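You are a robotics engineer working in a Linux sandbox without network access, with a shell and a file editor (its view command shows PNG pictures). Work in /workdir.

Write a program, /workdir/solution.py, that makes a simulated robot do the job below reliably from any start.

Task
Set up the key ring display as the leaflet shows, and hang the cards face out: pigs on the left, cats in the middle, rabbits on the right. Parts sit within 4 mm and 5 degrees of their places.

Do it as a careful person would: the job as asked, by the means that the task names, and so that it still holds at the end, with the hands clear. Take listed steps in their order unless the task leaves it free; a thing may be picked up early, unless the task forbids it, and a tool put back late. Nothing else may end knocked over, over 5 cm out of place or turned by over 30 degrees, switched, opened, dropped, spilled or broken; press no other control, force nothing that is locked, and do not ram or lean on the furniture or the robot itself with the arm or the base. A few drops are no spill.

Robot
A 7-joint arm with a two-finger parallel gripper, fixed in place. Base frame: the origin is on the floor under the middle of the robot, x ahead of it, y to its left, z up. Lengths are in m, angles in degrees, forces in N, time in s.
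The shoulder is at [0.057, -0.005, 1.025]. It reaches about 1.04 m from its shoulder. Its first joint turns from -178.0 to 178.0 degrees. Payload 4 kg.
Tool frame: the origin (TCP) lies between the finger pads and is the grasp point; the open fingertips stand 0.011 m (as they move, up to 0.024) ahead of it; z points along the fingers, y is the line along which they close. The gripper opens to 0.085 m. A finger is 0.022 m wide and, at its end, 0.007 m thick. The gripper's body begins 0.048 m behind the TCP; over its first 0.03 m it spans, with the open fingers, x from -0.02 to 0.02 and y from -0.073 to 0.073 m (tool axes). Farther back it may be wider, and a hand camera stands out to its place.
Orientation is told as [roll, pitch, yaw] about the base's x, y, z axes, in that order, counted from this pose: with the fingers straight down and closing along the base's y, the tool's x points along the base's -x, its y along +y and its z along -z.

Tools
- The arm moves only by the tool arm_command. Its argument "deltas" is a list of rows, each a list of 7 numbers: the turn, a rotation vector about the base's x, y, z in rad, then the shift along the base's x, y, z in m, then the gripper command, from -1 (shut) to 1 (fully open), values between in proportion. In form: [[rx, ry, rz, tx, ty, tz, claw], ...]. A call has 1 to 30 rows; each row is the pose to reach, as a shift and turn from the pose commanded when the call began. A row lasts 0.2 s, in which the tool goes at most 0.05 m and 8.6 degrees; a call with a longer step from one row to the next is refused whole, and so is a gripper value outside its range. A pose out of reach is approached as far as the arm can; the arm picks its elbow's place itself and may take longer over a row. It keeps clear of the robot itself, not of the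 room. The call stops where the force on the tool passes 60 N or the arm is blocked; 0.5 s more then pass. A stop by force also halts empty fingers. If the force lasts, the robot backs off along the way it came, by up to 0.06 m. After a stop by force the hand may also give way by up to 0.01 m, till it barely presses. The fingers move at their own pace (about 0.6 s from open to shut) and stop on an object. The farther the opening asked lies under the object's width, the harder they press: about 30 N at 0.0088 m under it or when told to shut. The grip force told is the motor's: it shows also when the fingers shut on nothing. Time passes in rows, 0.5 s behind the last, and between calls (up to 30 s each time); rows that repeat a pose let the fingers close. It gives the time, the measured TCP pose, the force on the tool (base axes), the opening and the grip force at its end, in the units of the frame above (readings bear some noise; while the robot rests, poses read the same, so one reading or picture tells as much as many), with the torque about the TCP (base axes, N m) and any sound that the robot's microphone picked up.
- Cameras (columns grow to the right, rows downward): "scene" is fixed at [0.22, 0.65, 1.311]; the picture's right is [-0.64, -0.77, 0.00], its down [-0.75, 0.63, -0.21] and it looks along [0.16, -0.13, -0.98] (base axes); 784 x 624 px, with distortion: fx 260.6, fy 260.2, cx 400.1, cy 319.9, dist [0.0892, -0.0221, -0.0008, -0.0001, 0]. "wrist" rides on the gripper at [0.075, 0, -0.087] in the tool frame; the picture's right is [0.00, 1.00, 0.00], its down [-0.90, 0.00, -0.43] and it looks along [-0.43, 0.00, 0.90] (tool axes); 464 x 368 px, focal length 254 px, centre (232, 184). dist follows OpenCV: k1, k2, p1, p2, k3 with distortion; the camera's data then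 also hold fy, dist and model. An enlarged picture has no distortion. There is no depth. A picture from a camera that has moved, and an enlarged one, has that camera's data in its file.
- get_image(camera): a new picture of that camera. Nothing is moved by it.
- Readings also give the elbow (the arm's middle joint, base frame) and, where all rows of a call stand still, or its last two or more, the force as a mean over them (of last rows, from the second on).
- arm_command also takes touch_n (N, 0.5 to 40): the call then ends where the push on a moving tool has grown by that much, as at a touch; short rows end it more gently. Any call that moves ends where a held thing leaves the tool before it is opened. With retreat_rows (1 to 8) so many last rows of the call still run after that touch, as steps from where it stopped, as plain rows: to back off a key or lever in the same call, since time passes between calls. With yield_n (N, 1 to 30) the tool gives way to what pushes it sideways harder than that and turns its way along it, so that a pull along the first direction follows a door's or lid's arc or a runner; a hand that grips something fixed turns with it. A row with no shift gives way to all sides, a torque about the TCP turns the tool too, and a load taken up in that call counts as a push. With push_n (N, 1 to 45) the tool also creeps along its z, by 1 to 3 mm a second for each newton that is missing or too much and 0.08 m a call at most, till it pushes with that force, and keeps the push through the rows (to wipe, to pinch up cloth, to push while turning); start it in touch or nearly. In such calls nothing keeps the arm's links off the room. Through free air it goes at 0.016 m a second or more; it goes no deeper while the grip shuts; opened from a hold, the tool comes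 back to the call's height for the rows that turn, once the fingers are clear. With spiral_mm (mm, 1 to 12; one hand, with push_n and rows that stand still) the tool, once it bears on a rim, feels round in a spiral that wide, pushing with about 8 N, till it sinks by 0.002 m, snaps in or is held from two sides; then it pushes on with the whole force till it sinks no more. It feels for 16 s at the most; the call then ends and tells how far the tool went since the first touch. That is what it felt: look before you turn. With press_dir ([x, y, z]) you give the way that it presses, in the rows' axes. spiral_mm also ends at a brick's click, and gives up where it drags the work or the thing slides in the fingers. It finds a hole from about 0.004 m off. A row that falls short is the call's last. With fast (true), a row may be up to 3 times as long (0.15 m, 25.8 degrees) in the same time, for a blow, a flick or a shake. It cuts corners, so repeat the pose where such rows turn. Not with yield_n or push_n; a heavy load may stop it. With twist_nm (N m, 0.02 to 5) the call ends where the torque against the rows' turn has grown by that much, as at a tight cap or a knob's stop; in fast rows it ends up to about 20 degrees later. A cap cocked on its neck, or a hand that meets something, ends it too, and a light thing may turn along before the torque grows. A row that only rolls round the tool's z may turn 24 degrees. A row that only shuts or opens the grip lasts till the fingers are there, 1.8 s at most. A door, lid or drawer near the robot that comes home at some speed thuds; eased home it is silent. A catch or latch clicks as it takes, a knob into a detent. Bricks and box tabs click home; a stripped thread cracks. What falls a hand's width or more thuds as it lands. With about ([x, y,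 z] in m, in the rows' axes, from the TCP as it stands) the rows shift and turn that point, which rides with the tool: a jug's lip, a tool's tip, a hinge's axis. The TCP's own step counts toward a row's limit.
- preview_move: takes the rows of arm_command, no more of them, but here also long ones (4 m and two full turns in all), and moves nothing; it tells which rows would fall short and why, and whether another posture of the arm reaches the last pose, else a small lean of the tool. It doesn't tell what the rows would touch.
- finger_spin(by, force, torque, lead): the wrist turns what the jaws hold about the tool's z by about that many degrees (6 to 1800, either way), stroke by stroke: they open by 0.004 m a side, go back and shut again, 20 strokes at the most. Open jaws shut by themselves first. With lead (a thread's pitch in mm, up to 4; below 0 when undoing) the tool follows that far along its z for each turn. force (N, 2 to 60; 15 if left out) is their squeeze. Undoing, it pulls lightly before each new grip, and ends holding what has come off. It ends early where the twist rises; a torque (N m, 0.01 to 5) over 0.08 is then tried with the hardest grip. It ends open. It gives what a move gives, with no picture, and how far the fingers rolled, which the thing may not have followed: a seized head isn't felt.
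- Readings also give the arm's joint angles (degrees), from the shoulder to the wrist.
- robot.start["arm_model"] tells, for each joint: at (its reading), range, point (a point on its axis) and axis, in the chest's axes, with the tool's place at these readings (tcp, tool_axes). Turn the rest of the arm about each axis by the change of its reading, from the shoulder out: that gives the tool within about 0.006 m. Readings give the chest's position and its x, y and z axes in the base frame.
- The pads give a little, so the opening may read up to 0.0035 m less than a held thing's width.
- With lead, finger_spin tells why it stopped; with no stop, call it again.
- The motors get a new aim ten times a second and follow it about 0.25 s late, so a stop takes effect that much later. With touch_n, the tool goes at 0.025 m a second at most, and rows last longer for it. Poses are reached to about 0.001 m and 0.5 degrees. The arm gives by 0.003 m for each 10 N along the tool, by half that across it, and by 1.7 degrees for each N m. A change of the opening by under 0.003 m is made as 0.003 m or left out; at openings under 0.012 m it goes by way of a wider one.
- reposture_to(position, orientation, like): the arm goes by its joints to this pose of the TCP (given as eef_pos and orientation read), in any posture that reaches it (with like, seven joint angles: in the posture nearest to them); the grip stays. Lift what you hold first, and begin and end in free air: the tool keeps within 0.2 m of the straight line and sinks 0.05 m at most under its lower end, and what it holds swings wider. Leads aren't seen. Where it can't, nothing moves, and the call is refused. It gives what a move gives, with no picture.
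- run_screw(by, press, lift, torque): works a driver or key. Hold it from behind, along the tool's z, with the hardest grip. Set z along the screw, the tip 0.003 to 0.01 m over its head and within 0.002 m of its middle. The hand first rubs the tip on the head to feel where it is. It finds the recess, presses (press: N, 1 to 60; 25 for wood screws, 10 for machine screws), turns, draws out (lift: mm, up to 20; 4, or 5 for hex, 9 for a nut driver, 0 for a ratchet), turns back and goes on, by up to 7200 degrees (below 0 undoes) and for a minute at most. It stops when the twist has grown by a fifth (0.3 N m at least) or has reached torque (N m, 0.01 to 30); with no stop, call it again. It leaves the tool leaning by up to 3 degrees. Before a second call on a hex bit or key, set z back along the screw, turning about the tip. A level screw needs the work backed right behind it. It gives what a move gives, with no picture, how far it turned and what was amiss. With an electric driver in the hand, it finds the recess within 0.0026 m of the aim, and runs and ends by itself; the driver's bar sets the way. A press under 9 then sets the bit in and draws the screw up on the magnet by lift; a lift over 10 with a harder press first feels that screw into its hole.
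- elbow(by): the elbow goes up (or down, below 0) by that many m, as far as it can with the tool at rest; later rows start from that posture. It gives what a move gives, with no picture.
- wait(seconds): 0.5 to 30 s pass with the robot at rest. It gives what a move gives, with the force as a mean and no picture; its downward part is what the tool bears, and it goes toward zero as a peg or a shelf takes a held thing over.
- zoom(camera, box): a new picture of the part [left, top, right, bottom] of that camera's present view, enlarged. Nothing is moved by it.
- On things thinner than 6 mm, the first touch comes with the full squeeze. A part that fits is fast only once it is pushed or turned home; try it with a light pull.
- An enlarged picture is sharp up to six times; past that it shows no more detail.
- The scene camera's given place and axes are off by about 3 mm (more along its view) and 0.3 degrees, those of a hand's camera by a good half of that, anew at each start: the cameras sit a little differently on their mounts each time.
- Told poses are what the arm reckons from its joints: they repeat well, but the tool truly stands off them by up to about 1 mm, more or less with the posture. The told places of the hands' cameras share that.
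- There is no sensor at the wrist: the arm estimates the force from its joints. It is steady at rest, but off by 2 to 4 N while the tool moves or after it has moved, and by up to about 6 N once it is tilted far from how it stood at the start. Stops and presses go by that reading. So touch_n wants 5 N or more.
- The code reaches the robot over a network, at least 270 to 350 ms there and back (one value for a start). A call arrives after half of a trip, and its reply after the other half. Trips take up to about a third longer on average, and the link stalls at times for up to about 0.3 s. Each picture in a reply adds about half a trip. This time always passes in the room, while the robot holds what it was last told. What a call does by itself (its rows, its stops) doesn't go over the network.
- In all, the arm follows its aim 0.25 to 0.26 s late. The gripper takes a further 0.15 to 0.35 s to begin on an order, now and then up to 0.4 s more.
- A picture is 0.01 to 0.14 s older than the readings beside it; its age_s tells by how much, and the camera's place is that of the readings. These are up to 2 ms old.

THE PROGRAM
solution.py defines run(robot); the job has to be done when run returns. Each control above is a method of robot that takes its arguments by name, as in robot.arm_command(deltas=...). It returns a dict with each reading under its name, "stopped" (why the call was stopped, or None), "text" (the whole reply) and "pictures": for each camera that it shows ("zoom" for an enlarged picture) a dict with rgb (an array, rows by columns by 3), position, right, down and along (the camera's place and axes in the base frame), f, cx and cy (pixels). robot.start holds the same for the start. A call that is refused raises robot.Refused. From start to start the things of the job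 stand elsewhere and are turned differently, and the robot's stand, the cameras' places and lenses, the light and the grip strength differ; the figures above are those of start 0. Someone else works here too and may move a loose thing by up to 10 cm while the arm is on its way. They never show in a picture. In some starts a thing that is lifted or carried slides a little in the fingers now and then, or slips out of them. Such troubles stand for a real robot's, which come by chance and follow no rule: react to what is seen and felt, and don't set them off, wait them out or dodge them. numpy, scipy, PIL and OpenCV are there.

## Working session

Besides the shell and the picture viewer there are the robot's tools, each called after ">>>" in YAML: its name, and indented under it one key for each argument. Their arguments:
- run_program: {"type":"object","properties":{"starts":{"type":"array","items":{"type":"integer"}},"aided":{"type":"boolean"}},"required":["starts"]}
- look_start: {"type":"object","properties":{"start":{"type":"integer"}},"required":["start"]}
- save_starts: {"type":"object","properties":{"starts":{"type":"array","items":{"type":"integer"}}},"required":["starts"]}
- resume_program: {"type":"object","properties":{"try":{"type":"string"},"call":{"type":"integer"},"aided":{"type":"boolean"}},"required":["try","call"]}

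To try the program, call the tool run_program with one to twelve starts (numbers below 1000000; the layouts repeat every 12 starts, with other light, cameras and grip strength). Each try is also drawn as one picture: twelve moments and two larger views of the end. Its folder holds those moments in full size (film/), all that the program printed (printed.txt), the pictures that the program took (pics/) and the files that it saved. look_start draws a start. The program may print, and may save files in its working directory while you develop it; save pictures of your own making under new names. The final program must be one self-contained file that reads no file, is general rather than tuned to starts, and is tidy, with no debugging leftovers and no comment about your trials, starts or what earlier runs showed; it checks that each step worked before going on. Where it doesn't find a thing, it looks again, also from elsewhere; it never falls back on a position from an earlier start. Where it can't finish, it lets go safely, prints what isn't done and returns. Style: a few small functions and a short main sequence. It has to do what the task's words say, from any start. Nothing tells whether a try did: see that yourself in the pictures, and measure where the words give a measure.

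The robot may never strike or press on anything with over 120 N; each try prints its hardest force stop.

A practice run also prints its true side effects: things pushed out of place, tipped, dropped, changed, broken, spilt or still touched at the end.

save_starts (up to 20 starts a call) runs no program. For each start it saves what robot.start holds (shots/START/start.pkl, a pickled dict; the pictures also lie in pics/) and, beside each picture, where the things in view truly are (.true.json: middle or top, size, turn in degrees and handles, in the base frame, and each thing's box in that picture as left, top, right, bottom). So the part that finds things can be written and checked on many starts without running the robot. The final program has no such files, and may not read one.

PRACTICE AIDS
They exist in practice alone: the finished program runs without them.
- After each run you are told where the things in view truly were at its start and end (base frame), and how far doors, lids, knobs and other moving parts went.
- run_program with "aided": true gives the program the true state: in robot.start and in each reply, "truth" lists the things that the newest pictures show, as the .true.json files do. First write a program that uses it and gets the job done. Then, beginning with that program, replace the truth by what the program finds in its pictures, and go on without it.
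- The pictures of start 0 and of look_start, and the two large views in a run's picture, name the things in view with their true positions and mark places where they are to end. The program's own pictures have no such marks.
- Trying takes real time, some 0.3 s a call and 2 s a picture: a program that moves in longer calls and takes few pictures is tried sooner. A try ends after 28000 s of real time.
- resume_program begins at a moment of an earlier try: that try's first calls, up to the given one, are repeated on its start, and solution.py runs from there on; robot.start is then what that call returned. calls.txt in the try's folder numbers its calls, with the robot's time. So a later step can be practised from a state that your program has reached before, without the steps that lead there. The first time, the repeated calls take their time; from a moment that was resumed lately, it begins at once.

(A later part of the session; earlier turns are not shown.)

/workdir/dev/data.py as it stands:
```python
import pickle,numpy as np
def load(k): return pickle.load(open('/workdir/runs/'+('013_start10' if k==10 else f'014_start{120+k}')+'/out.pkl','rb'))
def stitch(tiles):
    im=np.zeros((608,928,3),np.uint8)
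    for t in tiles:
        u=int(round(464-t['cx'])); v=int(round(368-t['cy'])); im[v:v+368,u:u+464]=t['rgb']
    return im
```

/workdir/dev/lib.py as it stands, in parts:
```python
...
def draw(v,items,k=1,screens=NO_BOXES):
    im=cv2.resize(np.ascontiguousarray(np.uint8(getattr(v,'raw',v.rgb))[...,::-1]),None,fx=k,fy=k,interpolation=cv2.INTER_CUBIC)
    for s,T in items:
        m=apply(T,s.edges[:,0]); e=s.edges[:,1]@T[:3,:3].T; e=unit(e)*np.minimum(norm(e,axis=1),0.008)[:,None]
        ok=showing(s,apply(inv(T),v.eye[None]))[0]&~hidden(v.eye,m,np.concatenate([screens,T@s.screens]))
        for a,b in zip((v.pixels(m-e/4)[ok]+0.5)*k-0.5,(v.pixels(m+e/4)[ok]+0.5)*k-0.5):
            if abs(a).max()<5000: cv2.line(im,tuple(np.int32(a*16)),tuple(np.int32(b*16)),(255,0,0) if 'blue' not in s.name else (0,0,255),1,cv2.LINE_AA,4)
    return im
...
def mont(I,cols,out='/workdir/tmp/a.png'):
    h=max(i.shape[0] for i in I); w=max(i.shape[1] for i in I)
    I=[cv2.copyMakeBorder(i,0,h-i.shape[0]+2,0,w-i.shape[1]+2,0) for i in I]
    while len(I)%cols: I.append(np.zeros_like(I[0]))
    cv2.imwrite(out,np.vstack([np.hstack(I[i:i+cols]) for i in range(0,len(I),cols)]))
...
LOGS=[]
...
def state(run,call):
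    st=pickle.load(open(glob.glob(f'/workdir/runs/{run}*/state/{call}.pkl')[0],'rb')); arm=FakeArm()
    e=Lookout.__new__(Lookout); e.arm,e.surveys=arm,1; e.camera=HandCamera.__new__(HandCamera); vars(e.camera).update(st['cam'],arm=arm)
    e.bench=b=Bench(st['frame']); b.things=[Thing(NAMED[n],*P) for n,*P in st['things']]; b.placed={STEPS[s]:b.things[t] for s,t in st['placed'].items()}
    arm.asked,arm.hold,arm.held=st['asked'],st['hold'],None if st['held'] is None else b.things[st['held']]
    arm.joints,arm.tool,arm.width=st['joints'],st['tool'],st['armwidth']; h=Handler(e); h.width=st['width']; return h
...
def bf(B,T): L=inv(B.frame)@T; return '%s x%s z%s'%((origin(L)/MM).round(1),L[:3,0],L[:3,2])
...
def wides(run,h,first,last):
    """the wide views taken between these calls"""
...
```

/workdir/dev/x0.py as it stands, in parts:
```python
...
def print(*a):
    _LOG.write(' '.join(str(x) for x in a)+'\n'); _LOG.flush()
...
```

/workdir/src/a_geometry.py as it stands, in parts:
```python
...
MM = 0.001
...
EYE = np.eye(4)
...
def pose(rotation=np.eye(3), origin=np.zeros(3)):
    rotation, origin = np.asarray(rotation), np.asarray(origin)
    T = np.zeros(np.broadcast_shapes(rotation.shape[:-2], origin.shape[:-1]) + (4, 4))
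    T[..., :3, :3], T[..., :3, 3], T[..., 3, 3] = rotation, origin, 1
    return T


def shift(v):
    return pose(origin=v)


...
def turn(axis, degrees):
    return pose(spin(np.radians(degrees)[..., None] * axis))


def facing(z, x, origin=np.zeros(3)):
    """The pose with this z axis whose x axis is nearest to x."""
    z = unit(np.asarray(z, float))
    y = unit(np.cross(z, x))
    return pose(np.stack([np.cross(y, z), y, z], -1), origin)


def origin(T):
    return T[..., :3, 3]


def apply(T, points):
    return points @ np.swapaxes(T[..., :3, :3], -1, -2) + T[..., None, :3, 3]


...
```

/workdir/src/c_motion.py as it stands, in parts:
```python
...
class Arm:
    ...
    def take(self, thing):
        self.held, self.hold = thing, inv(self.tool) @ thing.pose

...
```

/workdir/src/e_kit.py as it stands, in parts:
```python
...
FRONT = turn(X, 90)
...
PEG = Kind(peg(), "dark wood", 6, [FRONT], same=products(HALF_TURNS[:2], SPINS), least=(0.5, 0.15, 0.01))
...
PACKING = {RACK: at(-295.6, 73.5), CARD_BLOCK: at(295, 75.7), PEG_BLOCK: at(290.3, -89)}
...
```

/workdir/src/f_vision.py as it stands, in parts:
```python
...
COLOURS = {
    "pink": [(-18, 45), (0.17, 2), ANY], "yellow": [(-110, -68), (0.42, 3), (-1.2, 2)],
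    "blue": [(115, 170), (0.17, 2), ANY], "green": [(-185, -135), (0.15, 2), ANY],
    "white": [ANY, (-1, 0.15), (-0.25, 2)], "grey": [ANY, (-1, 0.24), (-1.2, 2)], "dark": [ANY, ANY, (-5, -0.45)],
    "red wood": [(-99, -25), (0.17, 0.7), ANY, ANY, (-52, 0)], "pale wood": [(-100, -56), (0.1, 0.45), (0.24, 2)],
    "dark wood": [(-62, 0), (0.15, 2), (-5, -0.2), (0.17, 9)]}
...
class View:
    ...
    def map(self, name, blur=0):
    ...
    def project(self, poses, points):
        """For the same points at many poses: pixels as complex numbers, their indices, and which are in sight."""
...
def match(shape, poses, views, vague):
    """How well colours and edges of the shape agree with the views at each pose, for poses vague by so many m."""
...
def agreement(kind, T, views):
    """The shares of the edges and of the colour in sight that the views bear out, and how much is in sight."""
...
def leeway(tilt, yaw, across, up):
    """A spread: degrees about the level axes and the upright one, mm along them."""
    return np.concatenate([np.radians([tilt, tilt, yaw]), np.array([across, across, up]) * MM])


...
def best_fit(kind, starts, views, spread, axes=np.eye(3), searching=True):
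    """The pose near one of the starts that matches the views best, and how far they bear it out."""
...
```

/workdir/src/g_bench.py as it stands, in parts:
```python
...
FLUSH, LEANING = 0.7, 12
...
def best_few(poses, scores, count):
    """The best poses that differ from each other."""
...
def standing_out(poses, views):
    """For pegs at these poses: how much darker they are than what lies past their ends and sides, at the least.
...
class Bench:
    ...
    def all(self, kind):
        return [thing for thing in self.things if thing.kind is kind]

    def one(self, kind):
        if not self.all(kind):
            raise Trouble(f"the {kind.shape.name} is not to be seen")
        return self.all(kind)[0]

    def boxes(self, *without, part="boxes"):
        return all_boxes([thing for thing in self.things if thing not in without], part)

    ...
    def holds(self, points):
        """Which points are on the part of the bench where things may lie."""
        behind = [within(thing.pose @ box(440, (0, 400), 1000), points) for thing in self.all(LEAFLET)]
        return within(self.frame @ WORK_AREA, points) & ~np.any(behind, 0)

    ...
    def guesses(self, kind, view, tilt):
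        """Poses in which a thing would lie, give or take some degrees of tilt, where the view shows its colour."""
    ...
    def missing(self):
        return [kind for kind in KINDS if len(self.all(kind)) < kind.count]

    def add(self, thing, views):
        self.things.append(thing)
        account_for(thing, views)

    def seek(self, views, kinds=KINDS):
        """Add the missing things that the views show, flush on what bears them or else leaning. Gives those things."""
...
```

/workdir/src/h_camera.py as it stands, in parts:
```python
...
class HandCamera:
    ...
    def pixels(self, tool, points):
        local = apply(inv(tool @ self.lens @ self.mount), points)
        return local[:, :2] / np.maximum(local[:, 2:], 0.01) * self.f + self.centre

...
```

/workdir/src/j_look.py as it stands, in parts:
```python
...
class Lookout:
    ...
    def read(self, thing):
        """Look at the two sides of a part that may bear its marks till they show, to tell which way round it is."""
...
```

```bash
cd /workdir && sed -n 1,19p src/f_vision.py; cat src/e_kit.py | cut -c1-190 | sed -n 1,143p | grep -v "^$" | tail -62; cat tmp/s4.py
```

```text
# ---------------------------------------------------------------- seeing

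# Ranges of hue (degrees), saturation and lightness, on log scales in which the bench top is the reference; of how much
# darker a thin thing is than what lies beside it; and of the hue without the red that shade adds to it.
ANY = (-999, 999)
COLOURS = {
    "pink": [(-18, 45), (0.17, 2), ANY], "yellow": [(-110, -68), (0.42, 3), (-1.2, 2)],
    "blue": [(115, 170), (0.17, 2), ANY], "green": [(-185, -135), (0.15, 2), ANY],
    "white": [ANY, (-1, 0.15), (-0.25, 2)], "grey": [ANY, (-1, 0.24), (-1.2, 2)], "dark": [ANY, ANY, (-5, -0.45)],
    "red wood": [(-99, -25), (0.17, 0.7), ANY, ANY, (-52, 0)], "pale wood": [(-100, -56), (0.1, 0.45), (0.24, 2)],
    "dark wood": [(-62, 0), (0.15, 2), (-5, -0.2), (0.17, 9)]}
SOFTNESS = (3, 0.04, 0.1, 0.1, 3)
PLAIN_WOODS = ("red wood", "pale wood")
WHITE_FROM_BENCH = np.array([-0.19, 0.28, 0], np.float32)


def tones(rgb):
    """Red and blue against green, and lightness, on log scales."""
    logs = np.log(cv2.GaussianBlur(np.float32(rgb), (0, 0), 0.8) + 6)
def with_holes(shape):
    for x in COLUMNS:
        shape.mark(at(x, -7.5, 28) @ FRONT, 8.7, 8.9, "dark", round=True, weight=3)
    return shape
def panel():
    return with_holes(Shape("panel", 10).block(box(206, 15, 84), "pale wood", 3))
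def header():
    return Shape("header", 9).block(box(206, 15, 52), "green", 3)
def finial():
    egg = [(10.6 * np.sin(a), -14.2 * np.cos(a)) for a in np.radians(np.arange(20, 181, 16))]
    shape = Shape("finial", 3).turned([(0, -21), (4, -21), (4, -13)], "").bare(box(50, 50, 50))
    shape.turned(egg, "white", rounded=True).screened(box(12, 12, 16))
    return shape.solid(box(19, 19, (-13, 14)), box(7.6, 7.6, (-21, -13)), screen=False)
def peg():
    profile = [(0, -25), (2.7, -25), (3.94, -23), (3.94, 23), (2.7, 25), (0, 25)]
    return Shape("peg", 4).turned(profile, "dark wood").bare(box(9, 9, (24, 26))).solid(box(7.6, 7.6, 50), screen=False).screened(box(5, 5, 48))
def card(colour):
    shape = Shape(colour + " card", 4).block(box(46, 2.3, 76), colour).solid(box(20, (-13, -1), (-22, -2)))
    shape.mark(at(0, -1.15, -4.5) @ FRONT, 41, 41, "grey").bare(box(26, 9, (-25, 2)))
    for side in (FRONT, inv(FRONT)):
        shape.mark(at(z=26.3) @ side @ at(z=1.15), 12, 12, "-" + colour, round=True, weight=3)
    return shape
def holder(name, size, places, opening, round=False):
    """A block of the kit, with its origin under its middle and slots or holes in its top."""
    shape = Shape(name, 11).block(box(*size[:2], (0, size[2])), "pale wood")
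    for x, y in places:
        shape.mark(at(x, y, size[2]), *opening, round=round)
    return Kind(shape, "pale wood", 1, [EYE], least=(0.4, 0.05, 0.05))
def leaflet():
    sheet = Shape("leaflet", 20).block(box(420, (0, 3), (0, 297)), "white")
    return joined((sheet, turn(X, -30))).solid(box(420, (60, 150), (0, 90)), screen=False)
FLAT = [turn(X, 90), turn(X, -90)]
PLINTH = Kind(plinth(), "red wood", 1, [EYE], HALF_TURNS[::3], least=(0.55, 0.3, 0.01))
POST = Kind(post(), "red wood", 2, [turn(Y, -90), EYE], products(HALF_TURNS[:2], SPINS[::6]), least=(0.55, 0.15, 0.01))
PANEL = Kind(panel(), "pale wood", 2, [EYE, turn(Y, 90), *FLAT], HALF_TURNS, least=(0.45, 0.1, 0.01))
HEADER = Kind(header(), "green", 1, [EYE, turn(Y, 90), *FLAT], HALF_TURNS, least=(0.35, 0.5, 0.01))
FINIAL = Kind(finial(), "white", 2, [EYE, turn(X, 84)], same=SPINS)
PEG = Kind(peg(), "dark wood", 6, [FRONT], same=products(HALF_TURNS[:2], SPINS), least=(0.5, 0.15, 0.01))
CARDS = [Kind(card(colour), colour, 2, FLAT * 2 + list(turn(X, np.array([30.0, 60, 120, -30, -60, -120]))), HALF_TURNS)
         for colour in ("pink", "yellow", "blue")]
RACK_SLOTS = [(0, y) for y in (-55, 0, 55)]
CARD_SLOTS = list(itertools.product((-80, 0, 80), (-35, 35)))
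PEG_HOLES = list(itertools.product((-82.5, -27.5, 27.5, 82.5), (-27.5, 27.5)))
RACK = holder("rack", (230, 150, 20), RACK_SLOTS, (209, 18))
CARD_BLOCK = holder("card block", (230, 110, 18), CARD_SLOTS, (48, 3.4))
PEG_BLOCK = holder("peg block", (210, 100, 20), PEG_HOLES, (9, 9), round=True)
LEAFLET = Kind(leaflet(), "white", 1, [EYE], least=(0.4, 0.35, 0.01))
# The side of a part whose marks tell which way round it is, and their outlines.
MARKS = {POST: (Z, post_top()), PANEL: (-Y, with_holes(Shape("panel", 10))), HEADER: (-Y, None)}
KINDS = [RACK, CARD_BLOCK, PEG_BLOCK, LEAFLET, PLINTH, HEADER, *CARDS, FINIAL, PANEL, POST, PEG]
# How the kit is packed on its board, and where in each holder the parts stand.
PACKING = {RACK: at(-295.6, 73.5), CARD_BLOCK: at(295, 75.7), PEG_BLOCK: at(290.3, -89)}
AHEAD = at(290, 490, 750) @ turn(Z, -45)    # about where the bench is, seen from the robot
WALLS = np.array([box((-900, -540), 2000, (0, 1500)), box(2000, (330, 700), (0, 1500)), box((680, 900), 2000, (0, 1500))])
BOARD, TABLE = box(880, 330, (-9, 0)), box(1400, (-230, 700), (-300, -9))
IN_RACK = products(at(*np.transpose(RACK_SLOTS), 6), HALF_TURNS[::3])
ON_END = products(at(*np.transpose(RACK_SLOTS), 6), at(x=55, z=103) @ turn(Y, 90), HALF_TURNS)
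SLOTS = {PANEL: (RACK, np.concatenate([IN_RACK @ at(z=42), ON_END]), 14), HEADER: (RACK, IN_RACK @ at(z=26), 14),
         PEG: (PEG_BLOCK, at(*np.transpose(PEG_HOLES), 31), 14), FINIAL: (PEG_BLOCK, at(*np.transpose(PEG_HOLES), 32.8), 8.2),
         **{kind: (CARD_BLOCK, products(at(*np.transpose(CARD_SLOTS), 43), HALF_TURNS[::3]), 13) for kind in CARDS}}
LAID_OUT = {**PACKING, POST: at(-290, np.array([-62, -127]), 15) @ turn(Y, -90),
            LEAFLET: products(at(x=np.arange(-400, 401, 20)), at(y=np.arange(190, 331, 14), z=-9), turn(Z, np.arange(-15.0, 16, 5)))}
exec(open('/workdir/dev/lib.py').read())
import os
h=state('059_start33',251); B=h.bench
known=[t for t in B.things if not (t.kind is PANEL and abs(origin(inv(B.frame)@t.pose)[0]-.28)<.05)]
for n in range(0):
    V=wides('059_start33',h,211,245)[:3]; B.things=[]
    for t in known: B.add(t,V)
    t0=time.time(); LOGS.clear(); new=B.seek(V); print([bf(B,t.pose) for t in new],[l[1] for l in LOGS],round(time.time()-t0,1))
for s in (13,15,16,17,19,22,23,33):
    run=f'058_start{s}'; c=min(int(f[:-4]) for f in os.listdir(f'/workdir/runs/{run}/state'))
    h=state(run,c); B=h.bench; V=wides(run,h,0,c); old=B.things; B.things=[]; B.placed={}
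    h.eyes.gather=lambda V: B.seek(V)
    t0=time.time(); LOGS.clear(); h.eyes.take_stock(V); t1=time.time()-t0
    off=[min(norm(origin(t.pose)-origin(u.pose)) for u in old if u.kind is t.kind)/MM if any(u.kind is t.kind for u in old) else -1 for t in B.things]
    print(s,len(old),len(B.things),'%.0fs'%t1,[(t.kind.shape.name,round(o)) for t,o in zip(B.things,off) if abs(o)>3 or o<0],[(l[0],l[1][:2]) for l in LOGS if l[0] in('panel','post')])
    V=wides(run,h,0,c); B.things=[]
    for t in old:
        if t.kind not in (POST,PLINTH): B.add(t,V)
    new=B.seek(V,[PLINTH,POST]); print('   seek',[(t.kind.shape.name,round(min(norm(origin(t.pose)-origin(u.pose)) for u in old if u.kind is t.kind)/MM)) for t in new])
```

```bash
cd /workdir && grep -v "fit#" runs/066_start24/log.txt | cut -c1-170 | sed -n 1,200p | awk '$1>=120 && $1<=240' | head -50; ls runs/066_start24/state | sort -n | tr '\n' ' '
```

```text
126 242s arm_command 6 F [-1.2 2.6 4.7] w30.0 
126 242s release left -0.1
127 244s insert 0.0 -> True 
129 245s carry_out step2 post
129 245s free step2 post[110 -1 117] x[-1 0 0] z[0 0 1]
129 245s park header[-301 -27 25] x[-1 0 0] z[0 0 1] 
129 246s pick header[-301 -27 25] x[-1 0 0] z[0 0 1] grip15@[27 0 6] z[0.3 0 -1] x[1 0 0.3] 
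141 257s grasp -> True w14.9 g29
143 260s put rest header[-50 -130 26] x[-1 0 0] z[0 0 1] 
145 262s CHAOS drop header[-277 -40 104] x[-1 0 0.1] z[0.1 0 1]
147 265s TROUBLE Slipped('a thing slipped out of the fingers') ['carry_out', 'free', '<genexpr>', 'park', 'bring', 'put', 'travel', 'reach', '<genexpr>', 'reposture', 'ca
147 265s look_over
169 297s TROUBLE Trouble('the rack is not to be seen') ['lo', 'look_over', 'take_stock', 'reframe', 'one']
169 297s look_over
190 363s TROUBLE Trouble('the rack is not to be seen') ['lo', 'look_over', 'take_stock', 'reframe', 'one']
190 363s look_over
212 418s TROUBLE Trouble('the rack is not to be seen') ['lo', 'look_over', 'take_stock', 'reframe', 'one']
212 418s look_over
53.pkl 55.pkl 65.pkl 75.pkl 96.pkl 107.pkl 129.pkl 143.pkl 147.pkl 169.pkl 190.pkl 212.pkl 263.pkl 265.pkl 277.pkl 307.pkl 318.pkl 330.pkl 342.pkl 360.pkl 364.pkl 394.pkl 410.pkl 414.pkl 442.pkl 470.pkl 502.pkl 528.pkl 
```

```bash
cd /workdir && cat > tmp/ov.py <<'EOF'
# RUN STATE first last [scale] [indices] : wide views with the state's things drawn
exec(open('/workdir/dev/lib.py').read())
run,st,a,b=sys.argv[1],*map(int,sys.argv[2:5]); k=float(sys.argv[5]) if len(sys.argv)>5 else 0.6
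h=state(run,st); V=wides(run,h,a,b)
if len(sys.argv)>6: V=[V[int(i)] for i in sys.argv[6:]]
print(len(V),[x.shape.name for x in h.bench.missing()])
mont([draw(v,[(t.kind.shape,t.pose) for t in h.bench.things],k) for v in V],2)
EOF
export OMP_NUM_THREADS=1 OPENBLAS_NUM_THREADS=1; python tmp/ov.py 066_start24 442 414 442 0.8 1 2
```

```text
2 ['rack', 'panel']
```

View /workdir/tmp/a.png

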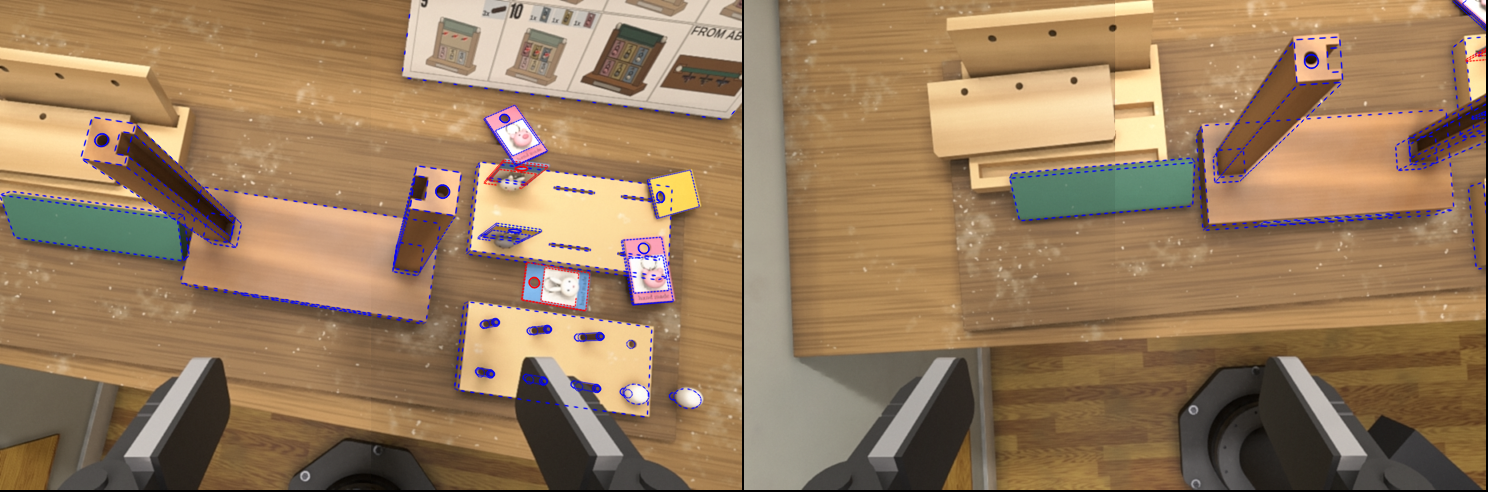

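```bash
cd /workdir && cat tmp/cw.py; cat tmp/sl.py; export OMP_NUM_THREADS=1 OPENBLAS_NUM_THREADS=1; python tmp/ov.py 066_start26 789 668 790 0.55
```

```text
exec(open('/workdir/dev/lib.py').read())
import re,os
for run in sorted(glob.glob('/workdir/runs/%s*'%sys.argv[1])):
    if not glob.glob(run+'/state/*'): continue
    F=inv(pickle.load(open(sorted(glob.glob(run+'/state/*'))[0],'rb'))['frame']); Q={}
    for l in open(run+'/moves.txt'): Q[int(l.split()[0])]=(l.split()[1],np.array(l.split(' q [')[1].split(']')[0].split(),float))
    out=[];g=None
    for l in open(run+'/log.txt'):
        if 'grasp -> True' in l: g=int(l.split()[0])
        if ' insert ' in l and g:
            cs=[c for c in sorted(Q) if g<=c<=int(l.split()[0])]; P=[]
            for a,b in zip(cs,cs[1:]):
                if Q[b][0]=='rep':
                    d=(Q[b][1]-Q[a][1]+180)%360-180; P.append(origin(F@links(between(Q[a][1],Q[a][1]+d))[2])/MM)
            if P: P=np.concatenate(P); out.append('%d/%d/%d'%(P[:,2].max(),P[:,1].min(),norm(np.diff(P,axis=0),axis=1).sum()))
            g=None
    print(os.path.basename(run),'zmax/bmin/len',*out)
import glob,re,sys,collections
S=collections.Counter();N=collections.Counter()
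for d in sorted(sum((glob.glob('/workdir/runs/%s*'%r) for r in sys.argv[1:]),[])):
    try: L=open(d+'/log.txt').read().split('\n')
    except: continue
    dt={int(l.split()[0]):float(l.split()[3][2:]) for l in open(d+'/moves.txt')}
    n=0; out=[]
    for l in L:
        w=l.split()
        if len(w)<3: continue
        if w[2]=='pick':
            kind=re.match(r'(?:\w+ )?(\w+)\[',' '.join(w[3:])).group(1); m=re.search(r'grip(\d+)@\[(\S+) (\S+) (\S+)\] z\[(\S+) (\S+) (\S+)\]',l); 
            key=kind
            if kind=='card':
                y=float(m.group(3)); zy=float(m.group(6)); past=y*(1 if zy>=0 else -1)+11*(1-zy*zy)**.5
                key='card%s past%s'%(m.group(1),'1' if past<3.2 else '4' if past<6.5 else '8')
        if 'grasp -> True' in l and 'key' in dir(): N[key]+=1; n+=1; g=int(w[0]); gf=w[-1]
        if 'slipped' in l and 'TROUBLE' in l: S[key]+=1; out.append('#%d %s %s %.0fs'%(n,key,gf,sum(v for c,v in dt.items() if g<c<=int(w[0]))))
    print(d[14:],n,'grasps',out)
print({k:(S[k],N[k]) for k in N})
8 ['peg']
```

View /workdir/tmp/a.png

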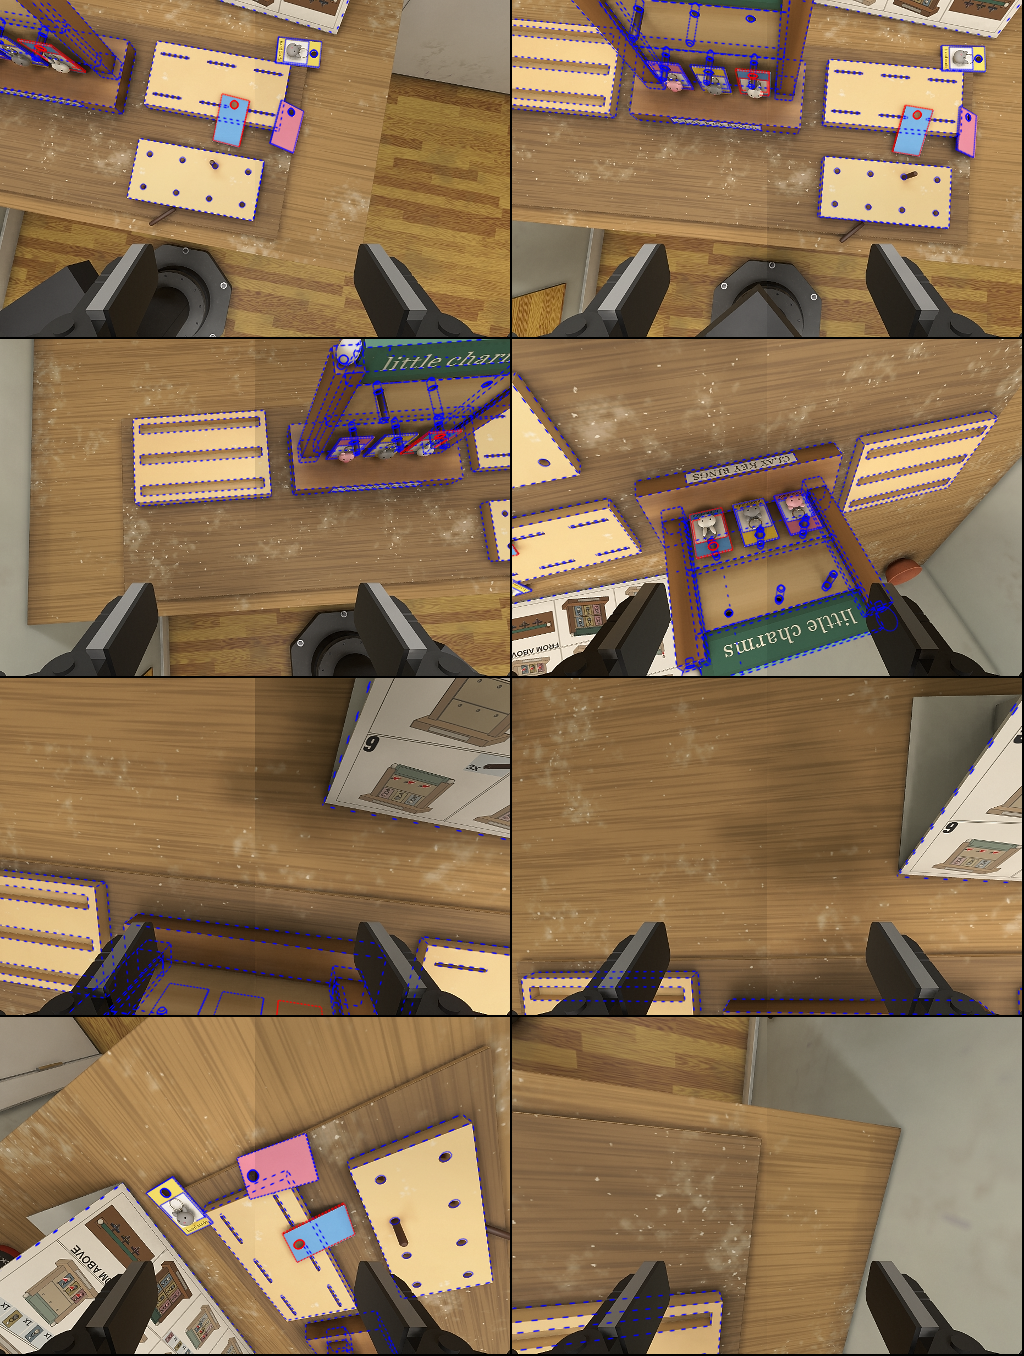

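```bash
cd /workdir && export OMP_NUM_THREADS=1 OPENBLAS_NUM_THREADS=1; grep -v "fit#" runs/066_start26/log.txt | awk '$1>=668 && $1<=880' | cut -c1-150 | head -30; cat > tmp/t.py <<'EOF'
exec(open('/workdir/dev/lib.py').read())
h=state('066_start26',789); B=h.bench; known=list(B.things)
P=np.array([0.348,0.192,0.753]); print(apply(inv(B.frame),P[None])/MM, B.holds(P[None]))
for n in range(3):
    V=wides('066_start26',h,668,790)[:4]; B.things=[]
    for t in known: B.add(t,V)
    G=np.concatenate([B.guesses(PEG,v,FLUSH) for v in V]); near=norm(origin(G)-P,axis=1)<0.008
    sc=match(PEG.shape,G,V,4*MM); bo=3*len(V)*standing_out(G,V)
    print(len(G),near.sum(),np.sort(sc+bo)[-5:],(sc+bo)[near].max(initial=-9),sc[near].max(initial=-9))
    LOGS.clear(); new=B.seek(V); print([bf(B,t.pose) for t in new],LOGS)
    poses=shift(P)@turn(Z,np.arange(0,180,3.))@FRONT; sc=match(PEG.shape,poses,V,MM); T=poses[sc.argmax()]
    T,sh=best_fit(PEG,[T]*3,V,leeway(1,3,3,2)); print(bf(B,T),sh,standing_out(T[None],V),[agreement(PEG,T,[v]) for v in V])
EOF
python tmp/t.py
```

```text
668 1057s TROUBLE Slipped('a thing slipped out of the fingers') ['carry_out', 'bring', 'put', 'travel', 'reach', '<genexpr>', 'reposture', 'call', 'fi
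669 1058s PEGS [-8.5 86] 85 [-8.5 86] 85 [-7.8 86] 85 [-7.8 171] 81
669 1058s look_over
724 1194s examine pink card[423 25 15] x[-0.9 0.1 0.4] z[0.1 1 -0.1] -> pink card[422 27 13] x[-0.9 0.1 0.4] z[0.1 1 -0.1] ERR [0.1 -0.6 0]
724 1194s rummage 
747 1242s missing ['peg'] undone [15, 16, 17, 18, 19]
748 1245s PEGS [-8.5 86] 85 [-8.5 86] 85 [-7.8 86] 85 [-7.8 171] 81
748 1245s carry_out step15 peg
748 1246s pick peg[317 -63 32] x[1 0 0] z[0 0 1] grip8@[1 0 16] z[0.5 0 -0.9] x[-0.9 0 -0.5] 
759 1261s grasp -> True w8.0 g31
761 1264s put step15 peg[-1 50 187] x[1 0 0] z[0 -1 0.2] 
777 1287s push left 8.3 yield -0.1
777 1287s release left 8.3
778 1292s insert 0.0 -> True 
789 1314s PEGS [-8.5 86] 85 [-9.2 86] 85 [-8.5 86] 85 [-7.8 171] 81 [-7.8 170] 83
789 1314s carry_out step16 peg
789 1314s TROUBLE Trouble('a peg is not to be seen') ['carry_out']
790 1315s PEGS [-8.5 86] 85 [-9.2 86] 85 [-8.5 86] 85 [-7.8 171] 81 [-7.8 170] 83
790 1315s look_over
845 1430s rummage 
873 1488s missing ['peg'] undone [16, 17, 18, 19]
874 1491s PEGS [-8.5 86] 85 [-9.2 86] 85 [-8.5 86] 85 [-7.8 171] 81 [-7.8 170] 83
874 1491s carry_out step16 peg
874 1491s TROUBLE Trouble('a peg is not to be seen') ['carry_out']
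875 1493s PEGS [-8.5 86] 85 [-9.2 86] 85 [-8.5 86] 85 [-7.8 171] 81 [-7.8 170] 83
875 1493s look_over
[[ 242.26 -158.84    4.58]] [ True]
6400 1 [4.17 4.24 4.4  4.5  4.79] -0.31382555626855857 0.5077598788651554
[] [('peg', array([0.57, 1.  , 1.14]), np.True_), ('peg', array([0.56, 0.95, 1.15]), np.True_), ('peg', array([0.55, 1.  , 1.15]), np.True_), ('peg', array([0.56, 0.95, 1.12]), np.True_), ('peg', array([0.55, 0.96, 1.13]), np.True_), ('peg', array([0.57, 0.94, 1.13]), np.True_), ('peg', array([0.52, 0.97, 1.12]), np.True_), ('peg', array([0.58, 0.95, 1.13]), np.True_), ('peg', array([0.54, 1.  , 1.14]), np.True_), ('peg', array([0.56, 0.96, 1.14]), np.True_), ('peg', array([0.56, 0.95, 1.09]), np.True_), ('peg', array([0.56, 0.97, 1.14]), np.True_)]
[ 243.3 -160.3    5.8] x[-0.69  0.72  0.  ] z[0.72 0.69 0.  ] [0.77 0.96 0.6 ] [0.14] [array([0.79, 1.  , 0.29]), array([0.76, 0.92, 0.31]), array([0., 0., 0.]), array([0., 0., 0.])]
6400 2 [4.26 4.58 4.73 4.73 5.36] -0.7238856682498818 1.1357950944078707
[] [('peg', array([0.55, 0.95, 1.13]), np.True_), ('peg', array([0.56, 0.93, 1.15]), np.True_), ('peg', array([0.55, 1.  , 1.15]), np.True_), ('peg', array([0.57, 0.94, 1.14]), np.True_), ('peg', array([0.55, 0.96, 1.1 ]), np.True_), ('peg', array([0.57, 0.94, 1.13]), np.True_), ('peg', array([0.53, 1.  , 1.14]), np.True_), ('peg', array([0.56, 0.91, 1.13]), np.True_), ('peg', array([0.55, 1.  , 1.14]), np.True_), ('peg', array([0.55, 0.95, 1.13]), np.True_), ('peg', array([0.57, 1.  , 1.14]), np.True_), ('peg', array([0.56, 0.96, 1.14]), np.True_)]
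[ 243.4 -160.3    5.8] x[-0.69  0.72  0.  ] z[0.72 0.69 0.  ] [0.77 0.96 0.6 ] [0.17] [array([0.79, 1.  , 0.29]), array([0.76, 0.92, 0.31]), array([0., 0., 0.]), array([0., 0., 0.])]
6400 1 [4.11 4.12 4.29 4.41 4.63] -0.3691403003109956 0.007376482009467111
[] [('peg', array([0.56, 1.  , 1.15]), np.True_), ('peg', array([0.55, 0.95, 1.07]), np.True_), ('peg', array([0.55, 1.  , 1.15]), np.True_), ('peg', array([0.48, 0.94, 1.14]), np.False_), ('peg', array([0.54, 1.  , 1.15]), np.True_), ('peg', array([0.56, 0.92, 1.15]), np.True_), ('peg', array([0.49, 0.98, 1.12]), np.False_), ('peg', array([0.56, 0.94, 1.16]), np.True_), ('peg', array([0.58, 1.  , 1.14]), np.True_), ('peg', array([0.47, 0.96, 1.14]), np.False_), ('peg', array([0.55, 1.  , 1.15]), np.True_), ('peg', array([0.57, 0.95, 1.15]), np.True_)]
[ 243.4 -160.2    5.7] x[-0.69  0.72  0.  ] z[0.72 0.69 0.  ] [0.77 0.96 0.6 ] [0.16] [array([0.79, 1.  , 0.29]), array([0.76, 0.92, 0.31]), array([0., 0., 0.]), array([0., 0., 0.])]
```

```bash
cd /workdir && export OMP_NUM_THREADS=1 OPENBLAS_NUM_THREADS=1; cat > tmp/t.py <<'EOF'
exec(open('/workdir/dev/lib.py').read())
h=state('066_start26',789); B=h.bench; known=list(B.things)
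V=wides('066_start26',h,668,790)[:4]; B.things=[]
for t in known: B.add(t,V)
I=[]
for v in V[:2]:
    I+=[np.ascontiguousarray(v.raw[...,::-1]), cv2.cvtColor(np.uint8((v.map('dark wood')+0.6)/1.6*255),cv2.COLOR_GRAY2BGR)]
G=np.concatenate([B.guesses(PEG,v,FLUSH) for v in V]); sc=match(PEG.shape,G,V,4*MM)+3*len(V)*standing_out(G,V)
for T in best_few(G,sc,8):
    print(bf(B,T))
    for i,v in enumerate(V[:2]): cv2.circle(I[2*i],tuple(np.int32(v.pixels(origin(T)))),20,(255,0,0),1)
mont([cv2.resize(i,None,fx=.8,fy=.8) for i in I],2)
EOF
python tmp/t.py
```

```text
[217.3  14.9   4.1] x[-0.11  0.99 -0.  ] z[0.99 0.11 0.01]
[-98.4  -3.8  12. ] x[ 0.19 -0.98  0.02] z[-0.98 -0.19 -0.  ]
[233.2  14.7   4.8] x[-0.11 -0.99 -0.01] z[-0.99  0.12 -0.04]
[122.9  -0.5  12.2] x[ 0.35 -0.94 -0.01] z[-0.94 -0.35  0.01]
[58.9 -6.7  3.9] x[ 0.23 -0.97 -0.02] z[-0.97 -0.23  0.  ]
[-17.2 -11.1   4.8] x[-0.22  0.98  0.01] z[ 0.97  0.22 -0.04]
[-311.    -9.5    4. ] x[ 0.19 -0.98  0.01] z[-0.98 -0.18  0.01]
[-9.2 -7.9  6.5] x[-0.3  -0.96 -0.02] z[-0.95  0.29  0.11]
```

View /workdir/tmp/a.png

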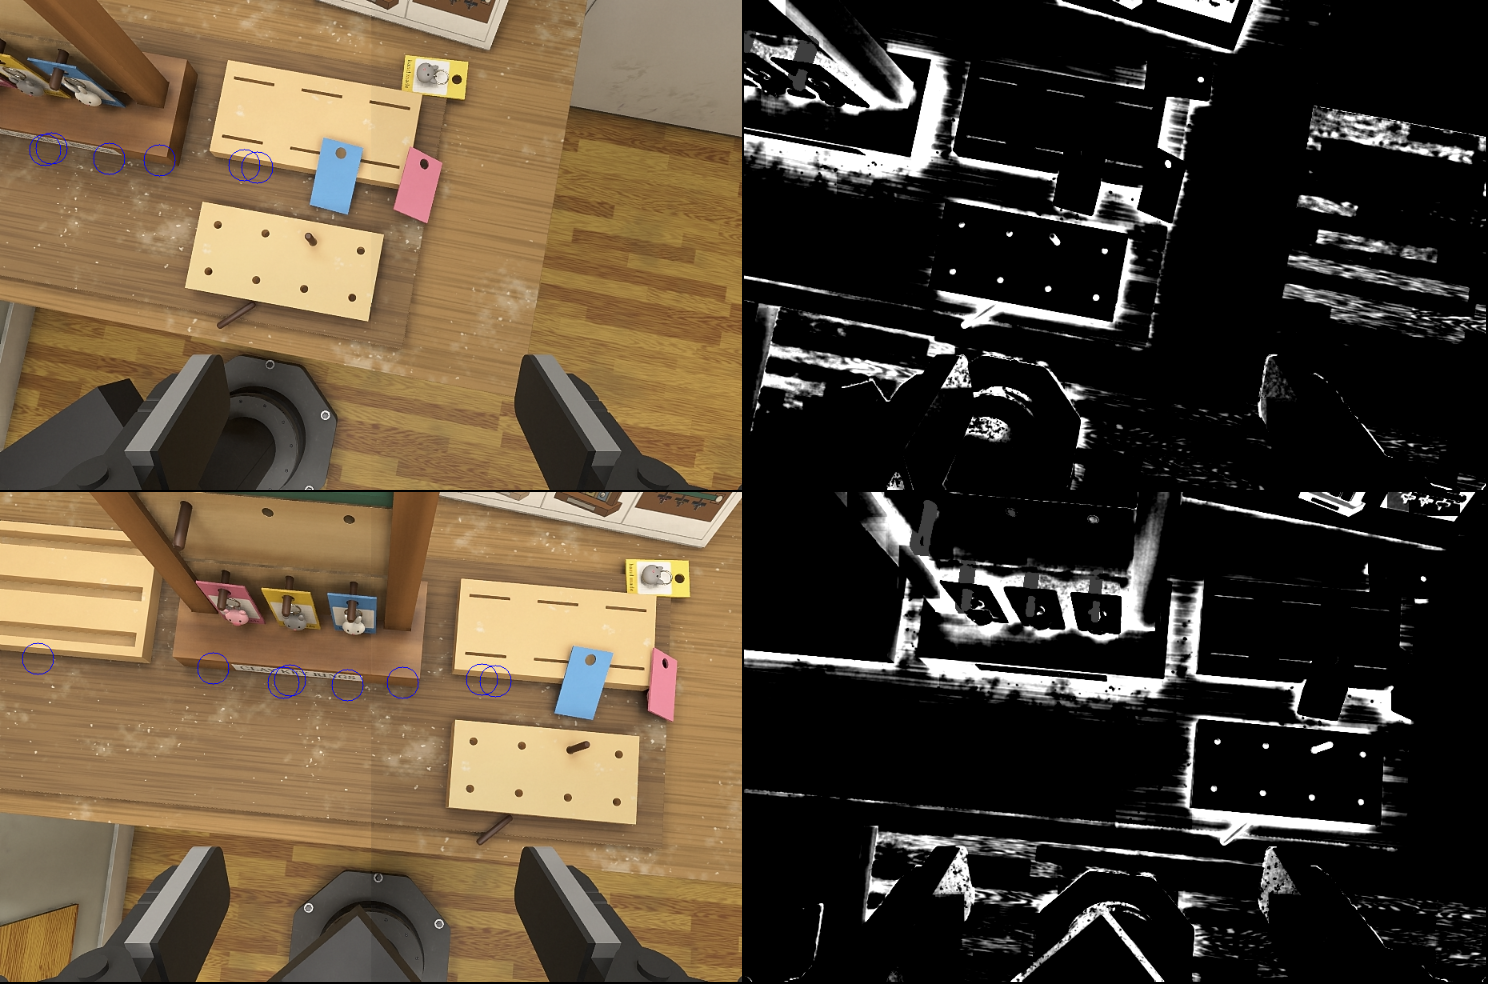

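```bash
cd /workdir && export OMP_NUM_THREADS=1 OPENBLAS_NUM_THREADS=1; cat > tmp/t.py <<'EOF'
exec(open('/workdir/dev/lib.py').read())
import os
def stats(F): return ' | '.join(str(np.percentile(f,[10,50,90]).round(2 if i else 0)) for i,f in enumerate(F))
h=state('066_start26',789); B=h.bench
V=wides('066_start26',h,668,790)[:2]
T=B.frame@facing([.72,.69,0],[-.69,.72,0],np.array([243.3,-160.3,5.8])*MM)
for v in V:
    i=v.project(T[None],np.array([(0,0,z) for z in range(-20,21,2)])*MM)[1][0]; print('lying',stats([f.take(i) for f in v.features[:4]]))
for run in sorted(glob.glob('/workdir/runs/066*')+glob.glob('/workdir/runs/058*')):
    run=os.path.basename(run); c=min(int(f[:-4]) for f in os.listdir(f'/workdir/runs/{run}/state'))
    h=state(run,c); B=h.bench; V=wides(run,h,0,c)[:2]; A=[];S=[]
    for v in V:
        for t in B.all(PEG):
            p=origin(t.pose)+np.arange(0,22,3)[:,None]*Z*MM; _,i,s=v.project(EYE[None],p); A.append(np.array([f.take(i[s]) for f in v.features[:4]]))
        for k in PACKING:
            sz=norm(k.shape.boxes[0,:3,:3],axis=0); p=np.array([(x,-sz[1]-3*MM,0) for x in np.linspace(-sz[0],sz[0],20)])
            _,i,s=v.project(B.one(k).pose[None],p); S.append(np.array([f.take(i[s]) for f in v.features[:4]]))
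    print(run[4:],'peg',stats(np.hstack(A)),'\n      shadow',stats(np.hstack(S)))
EOF
python tmp/t.py
```

```text
lying [-22. -19. -15.] | [0.15 0.17 0.22] | [-0.42 -0.3  -0.25] | [0.34 0.39 0.51]
lying [-23. -18. -14.] | [0.14 0.16 0.21] | [-0.57 -0.36 -0.32] | [0.36 0.4  0.65]
start13 peg [-48. -42. -26.] | [0.2  0.46 0.5 ] | [-0.72 -0.49 -0.11] | [0.61 1.   1.21] 
      shadow [-63. -51.  -5.] | [0.16 0.32 0.34] | [-0.56 -0.47  0.25] | [0.22 0.5  0.76]
start15 peg [-49. -45. -25.] | [0.15 0.41 0.48] | [-0.77 -0.58 -0.17] | [0.66 1.13 1.29] 
      shadow [-77. -54. -51.] | [0.28 0.32 0.63] | [-0.51 -0.38  0.11] | [0.02 0.32 0.68]
start16 peg [-47. -40. -28.] | [0.18 0.46 0.51] | [-0.73 -0.56 -0.13] | [0.63 1.03 1.24] 
      shadow [-63. -53. -49.] | [0.28 0.33 0.38] | [-0.6  -0.52 -0.14] | [0.33 0.59 0.82]
start17 peg [-48. -42. -25.] | [0.17 0.42 0.49] | [-0.74 -0.59 -0.06] | [0.62 1.13 1.26] 
      shadow [-59. -53. -51.] | [0.29 0.32 0.38] | [-0.47 -0.38 -0.26] | [0.26 0.48 0.64]
start19 peg [-50. -42. -26.] | [0.19 0.41 0.48] | [-0.75 -0.59 -0.16] | [0.68 1.1  1.27] 
      shadow [-61. -53. -48.] | [0.29 0.32 0.36] | [-0.55 -0.46 -0.27] | [0.34 0.53 0.75]
start22 peg [-48. -41. -24.] | [0.15 0.4  0.46] | [-0.71 -0.5  -0.05] | [0.61 1.09 1.29] 
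      shadow [-60. -53.  16.] | [0.25 0.33 0.4 ] | [-0.52 -0.33  0.09] | [0.17 0.56 0.75]
start23 peg [-50. -44. -27.] | [0.18 0.45 0.5 ] | [-0.76 -0.6  -0.14] | [0.7  1.15 1.3 ] 
      shadow [-62. -55. -52.] | [0.29 0.33 0.37] | [-0.65 -0.48 -0.08] | [0.22 0.58 0.75]
start33 peg [-49. -43. -22.] | [0.19 0.43 0.49] | [-0.84 -0.66 -0.18] | [0.67 1.15 1.3 ] 
      shadow [-58. -54. -51.] | [0.28 0.31 0.36] | [-0.45 -0.38 -0.29] | [0.21 0.4  0.61]
start24 peg [-49. -43. -23.] | [0.16 0.43 0.5 ] | [-0.88 -0.59 -0.2 ] | [0.66 1.12 1.35] 
      shadow [-59. -52. 124.] | [0.17 0.32 0.38] | [-0.63 -0.45  0.07] | [0.16 0.52 0.81]
start25 peg [-51. -45. -26.] | [0.17 0.41 0.47] | [-0.81 -0.66 -0.15] | [0.66 1.21 1.35] 
      shadow [-60. -54. -30.] | [0.21 0.31 0.36] | [-0.6  -0.51  0.08] | [0.23 0.67 0.81]
start26 peg [-46. -42. -23.] | [0.2  0.45 0.5 ] | [-0.73 -0.6  -0.15] | [0.65 1.11 1.24] 
      shadow [-56. -52.  40.] | [0.28 0.33 0.47] | [-0.53 -0.42 -0.05] | [0.07 0.5  0.69]
start28 peg [-50. -45. -26.] | [0.18 0.4  0.48] | [-0.74 -0.61 -0.14] | [0.69 1.12 1.32] 
      shadow [-58. -55. -52.] | [0.27 0.32 0.35] | [-0.55 -0.47 -0.34] | [0.35 0.56 0.72]
start30 peg [-49. -44. -26.] | [0.18 0.41 0.48] | [-0.83 -0.65 -0.18] | [0.69 1.15 1.3 ] 
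      shadow [-62. -55. 143.] | [0.27 0.36 0.49] | [-0.53 -0.38  0.06] | [0.02 0.48 0.6 ]
start31 peg [-49. -42. -26.] | [0.18 0.43 0.5 ] | [-0.78 -0.62 -0.12] | [0.66 1.13 1.27] 
      shadow [-58. -53. -50.] | [0.29 0.32 0.36] | [-0.51 -0.4  -0.28] | [0.31 0.5  0.82]
start32 peg [-48. -43. -25.] | [0.17 0.43 0.49] | [-0.84 -0.67 -0.18] | [0.59 1.1  1.26] 
      shadow [-62. -53. -38.] | [0.28 0.35 0.47] | [-0.48 -0.36  0.18] | [0.01 0.45 0.55]
start34 peg [-50. -45. -22.] | [0.16 0.4  0.45] | [-0.72 -0.58 -0.12] | [0.68 1.16 1.29] 
      shadow [-58. -54.  17.] | [0.28 0.32 0.46] | [-0.55 -0.4  -0.02] | [0.24 0.59 0.78]
```

```bash
cd /workdir && export OMP_NUM_THREADS=1 OPENBLAS_NUM_THREADS=1; cat > tmp/t.py <<'EOF'
exec(open('/workdir/dev/lib.py').read())
COLOURS['dark wood']=[(-46, 5), (0.08, 2), (-5, -0.1), (0.17, 9)]
h=state('066_start26',789); B=h.bench; known=list(B.things)
V=wides('066_start26',h,668,790)[:4]; B.things=[]
for t in known: B.add(t,V)
I=[]
for v in V[:2]:
    I+=[cv2.cvtColor(np.uint8((v.map('dark wood')+0.6)/1.6*255),cv2.COLOR_GRAY2BGR)]
G=np.concatenate([B.guesses(PEG,v,FLUSH) for v in V]); sc=match(PEG.shape,G,V,4*MM)+3*len(V)*standing_out(G,V)
for T in best_few(G,sc,5): print(bf(B,T))
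mont([cv2.resize(i,None,fx=.8,fy=.8) for i in I],2)
LOGS.clear(); new=B.seek(V); print([bf(B,t.pose) for t in new],LOGS[:3])
EOF
python tmp/t.py
```

```text
[ 243.9 -158.6    3.9] x[-0.6  0.8  0. ] z[0.8 0.6 0. ]
[ 243.9 -158.4    4.2] x[ 0.59 -0.81 -0.01] z[-0.81 -0.59  0.02]
[57.8 51.3 34. ] x[-0.23  0.97 -0.  ] z[ 0.97  0.23 -0.  ]
[ 227.9 -169.9   -4.6] x[ 0.31 -0.95  0.  ] z[-0.95 -0.31 -0.03]
[ 242.4 -161.3    4. ] x[ 0.91 -0.41 -0.  ] z[-0.41 -0.91  0.01]
['[ 243.4 -160.2    5.8] x[ 0.64 -0.66 -0.39] z[-0.72 -0.69 -0.03]'] [('peg', array([0.76, 0.93, 0.6 ]), np.True_), ('peg', array([0.78, 0.97, 0.6 ]), np.True_)]
```

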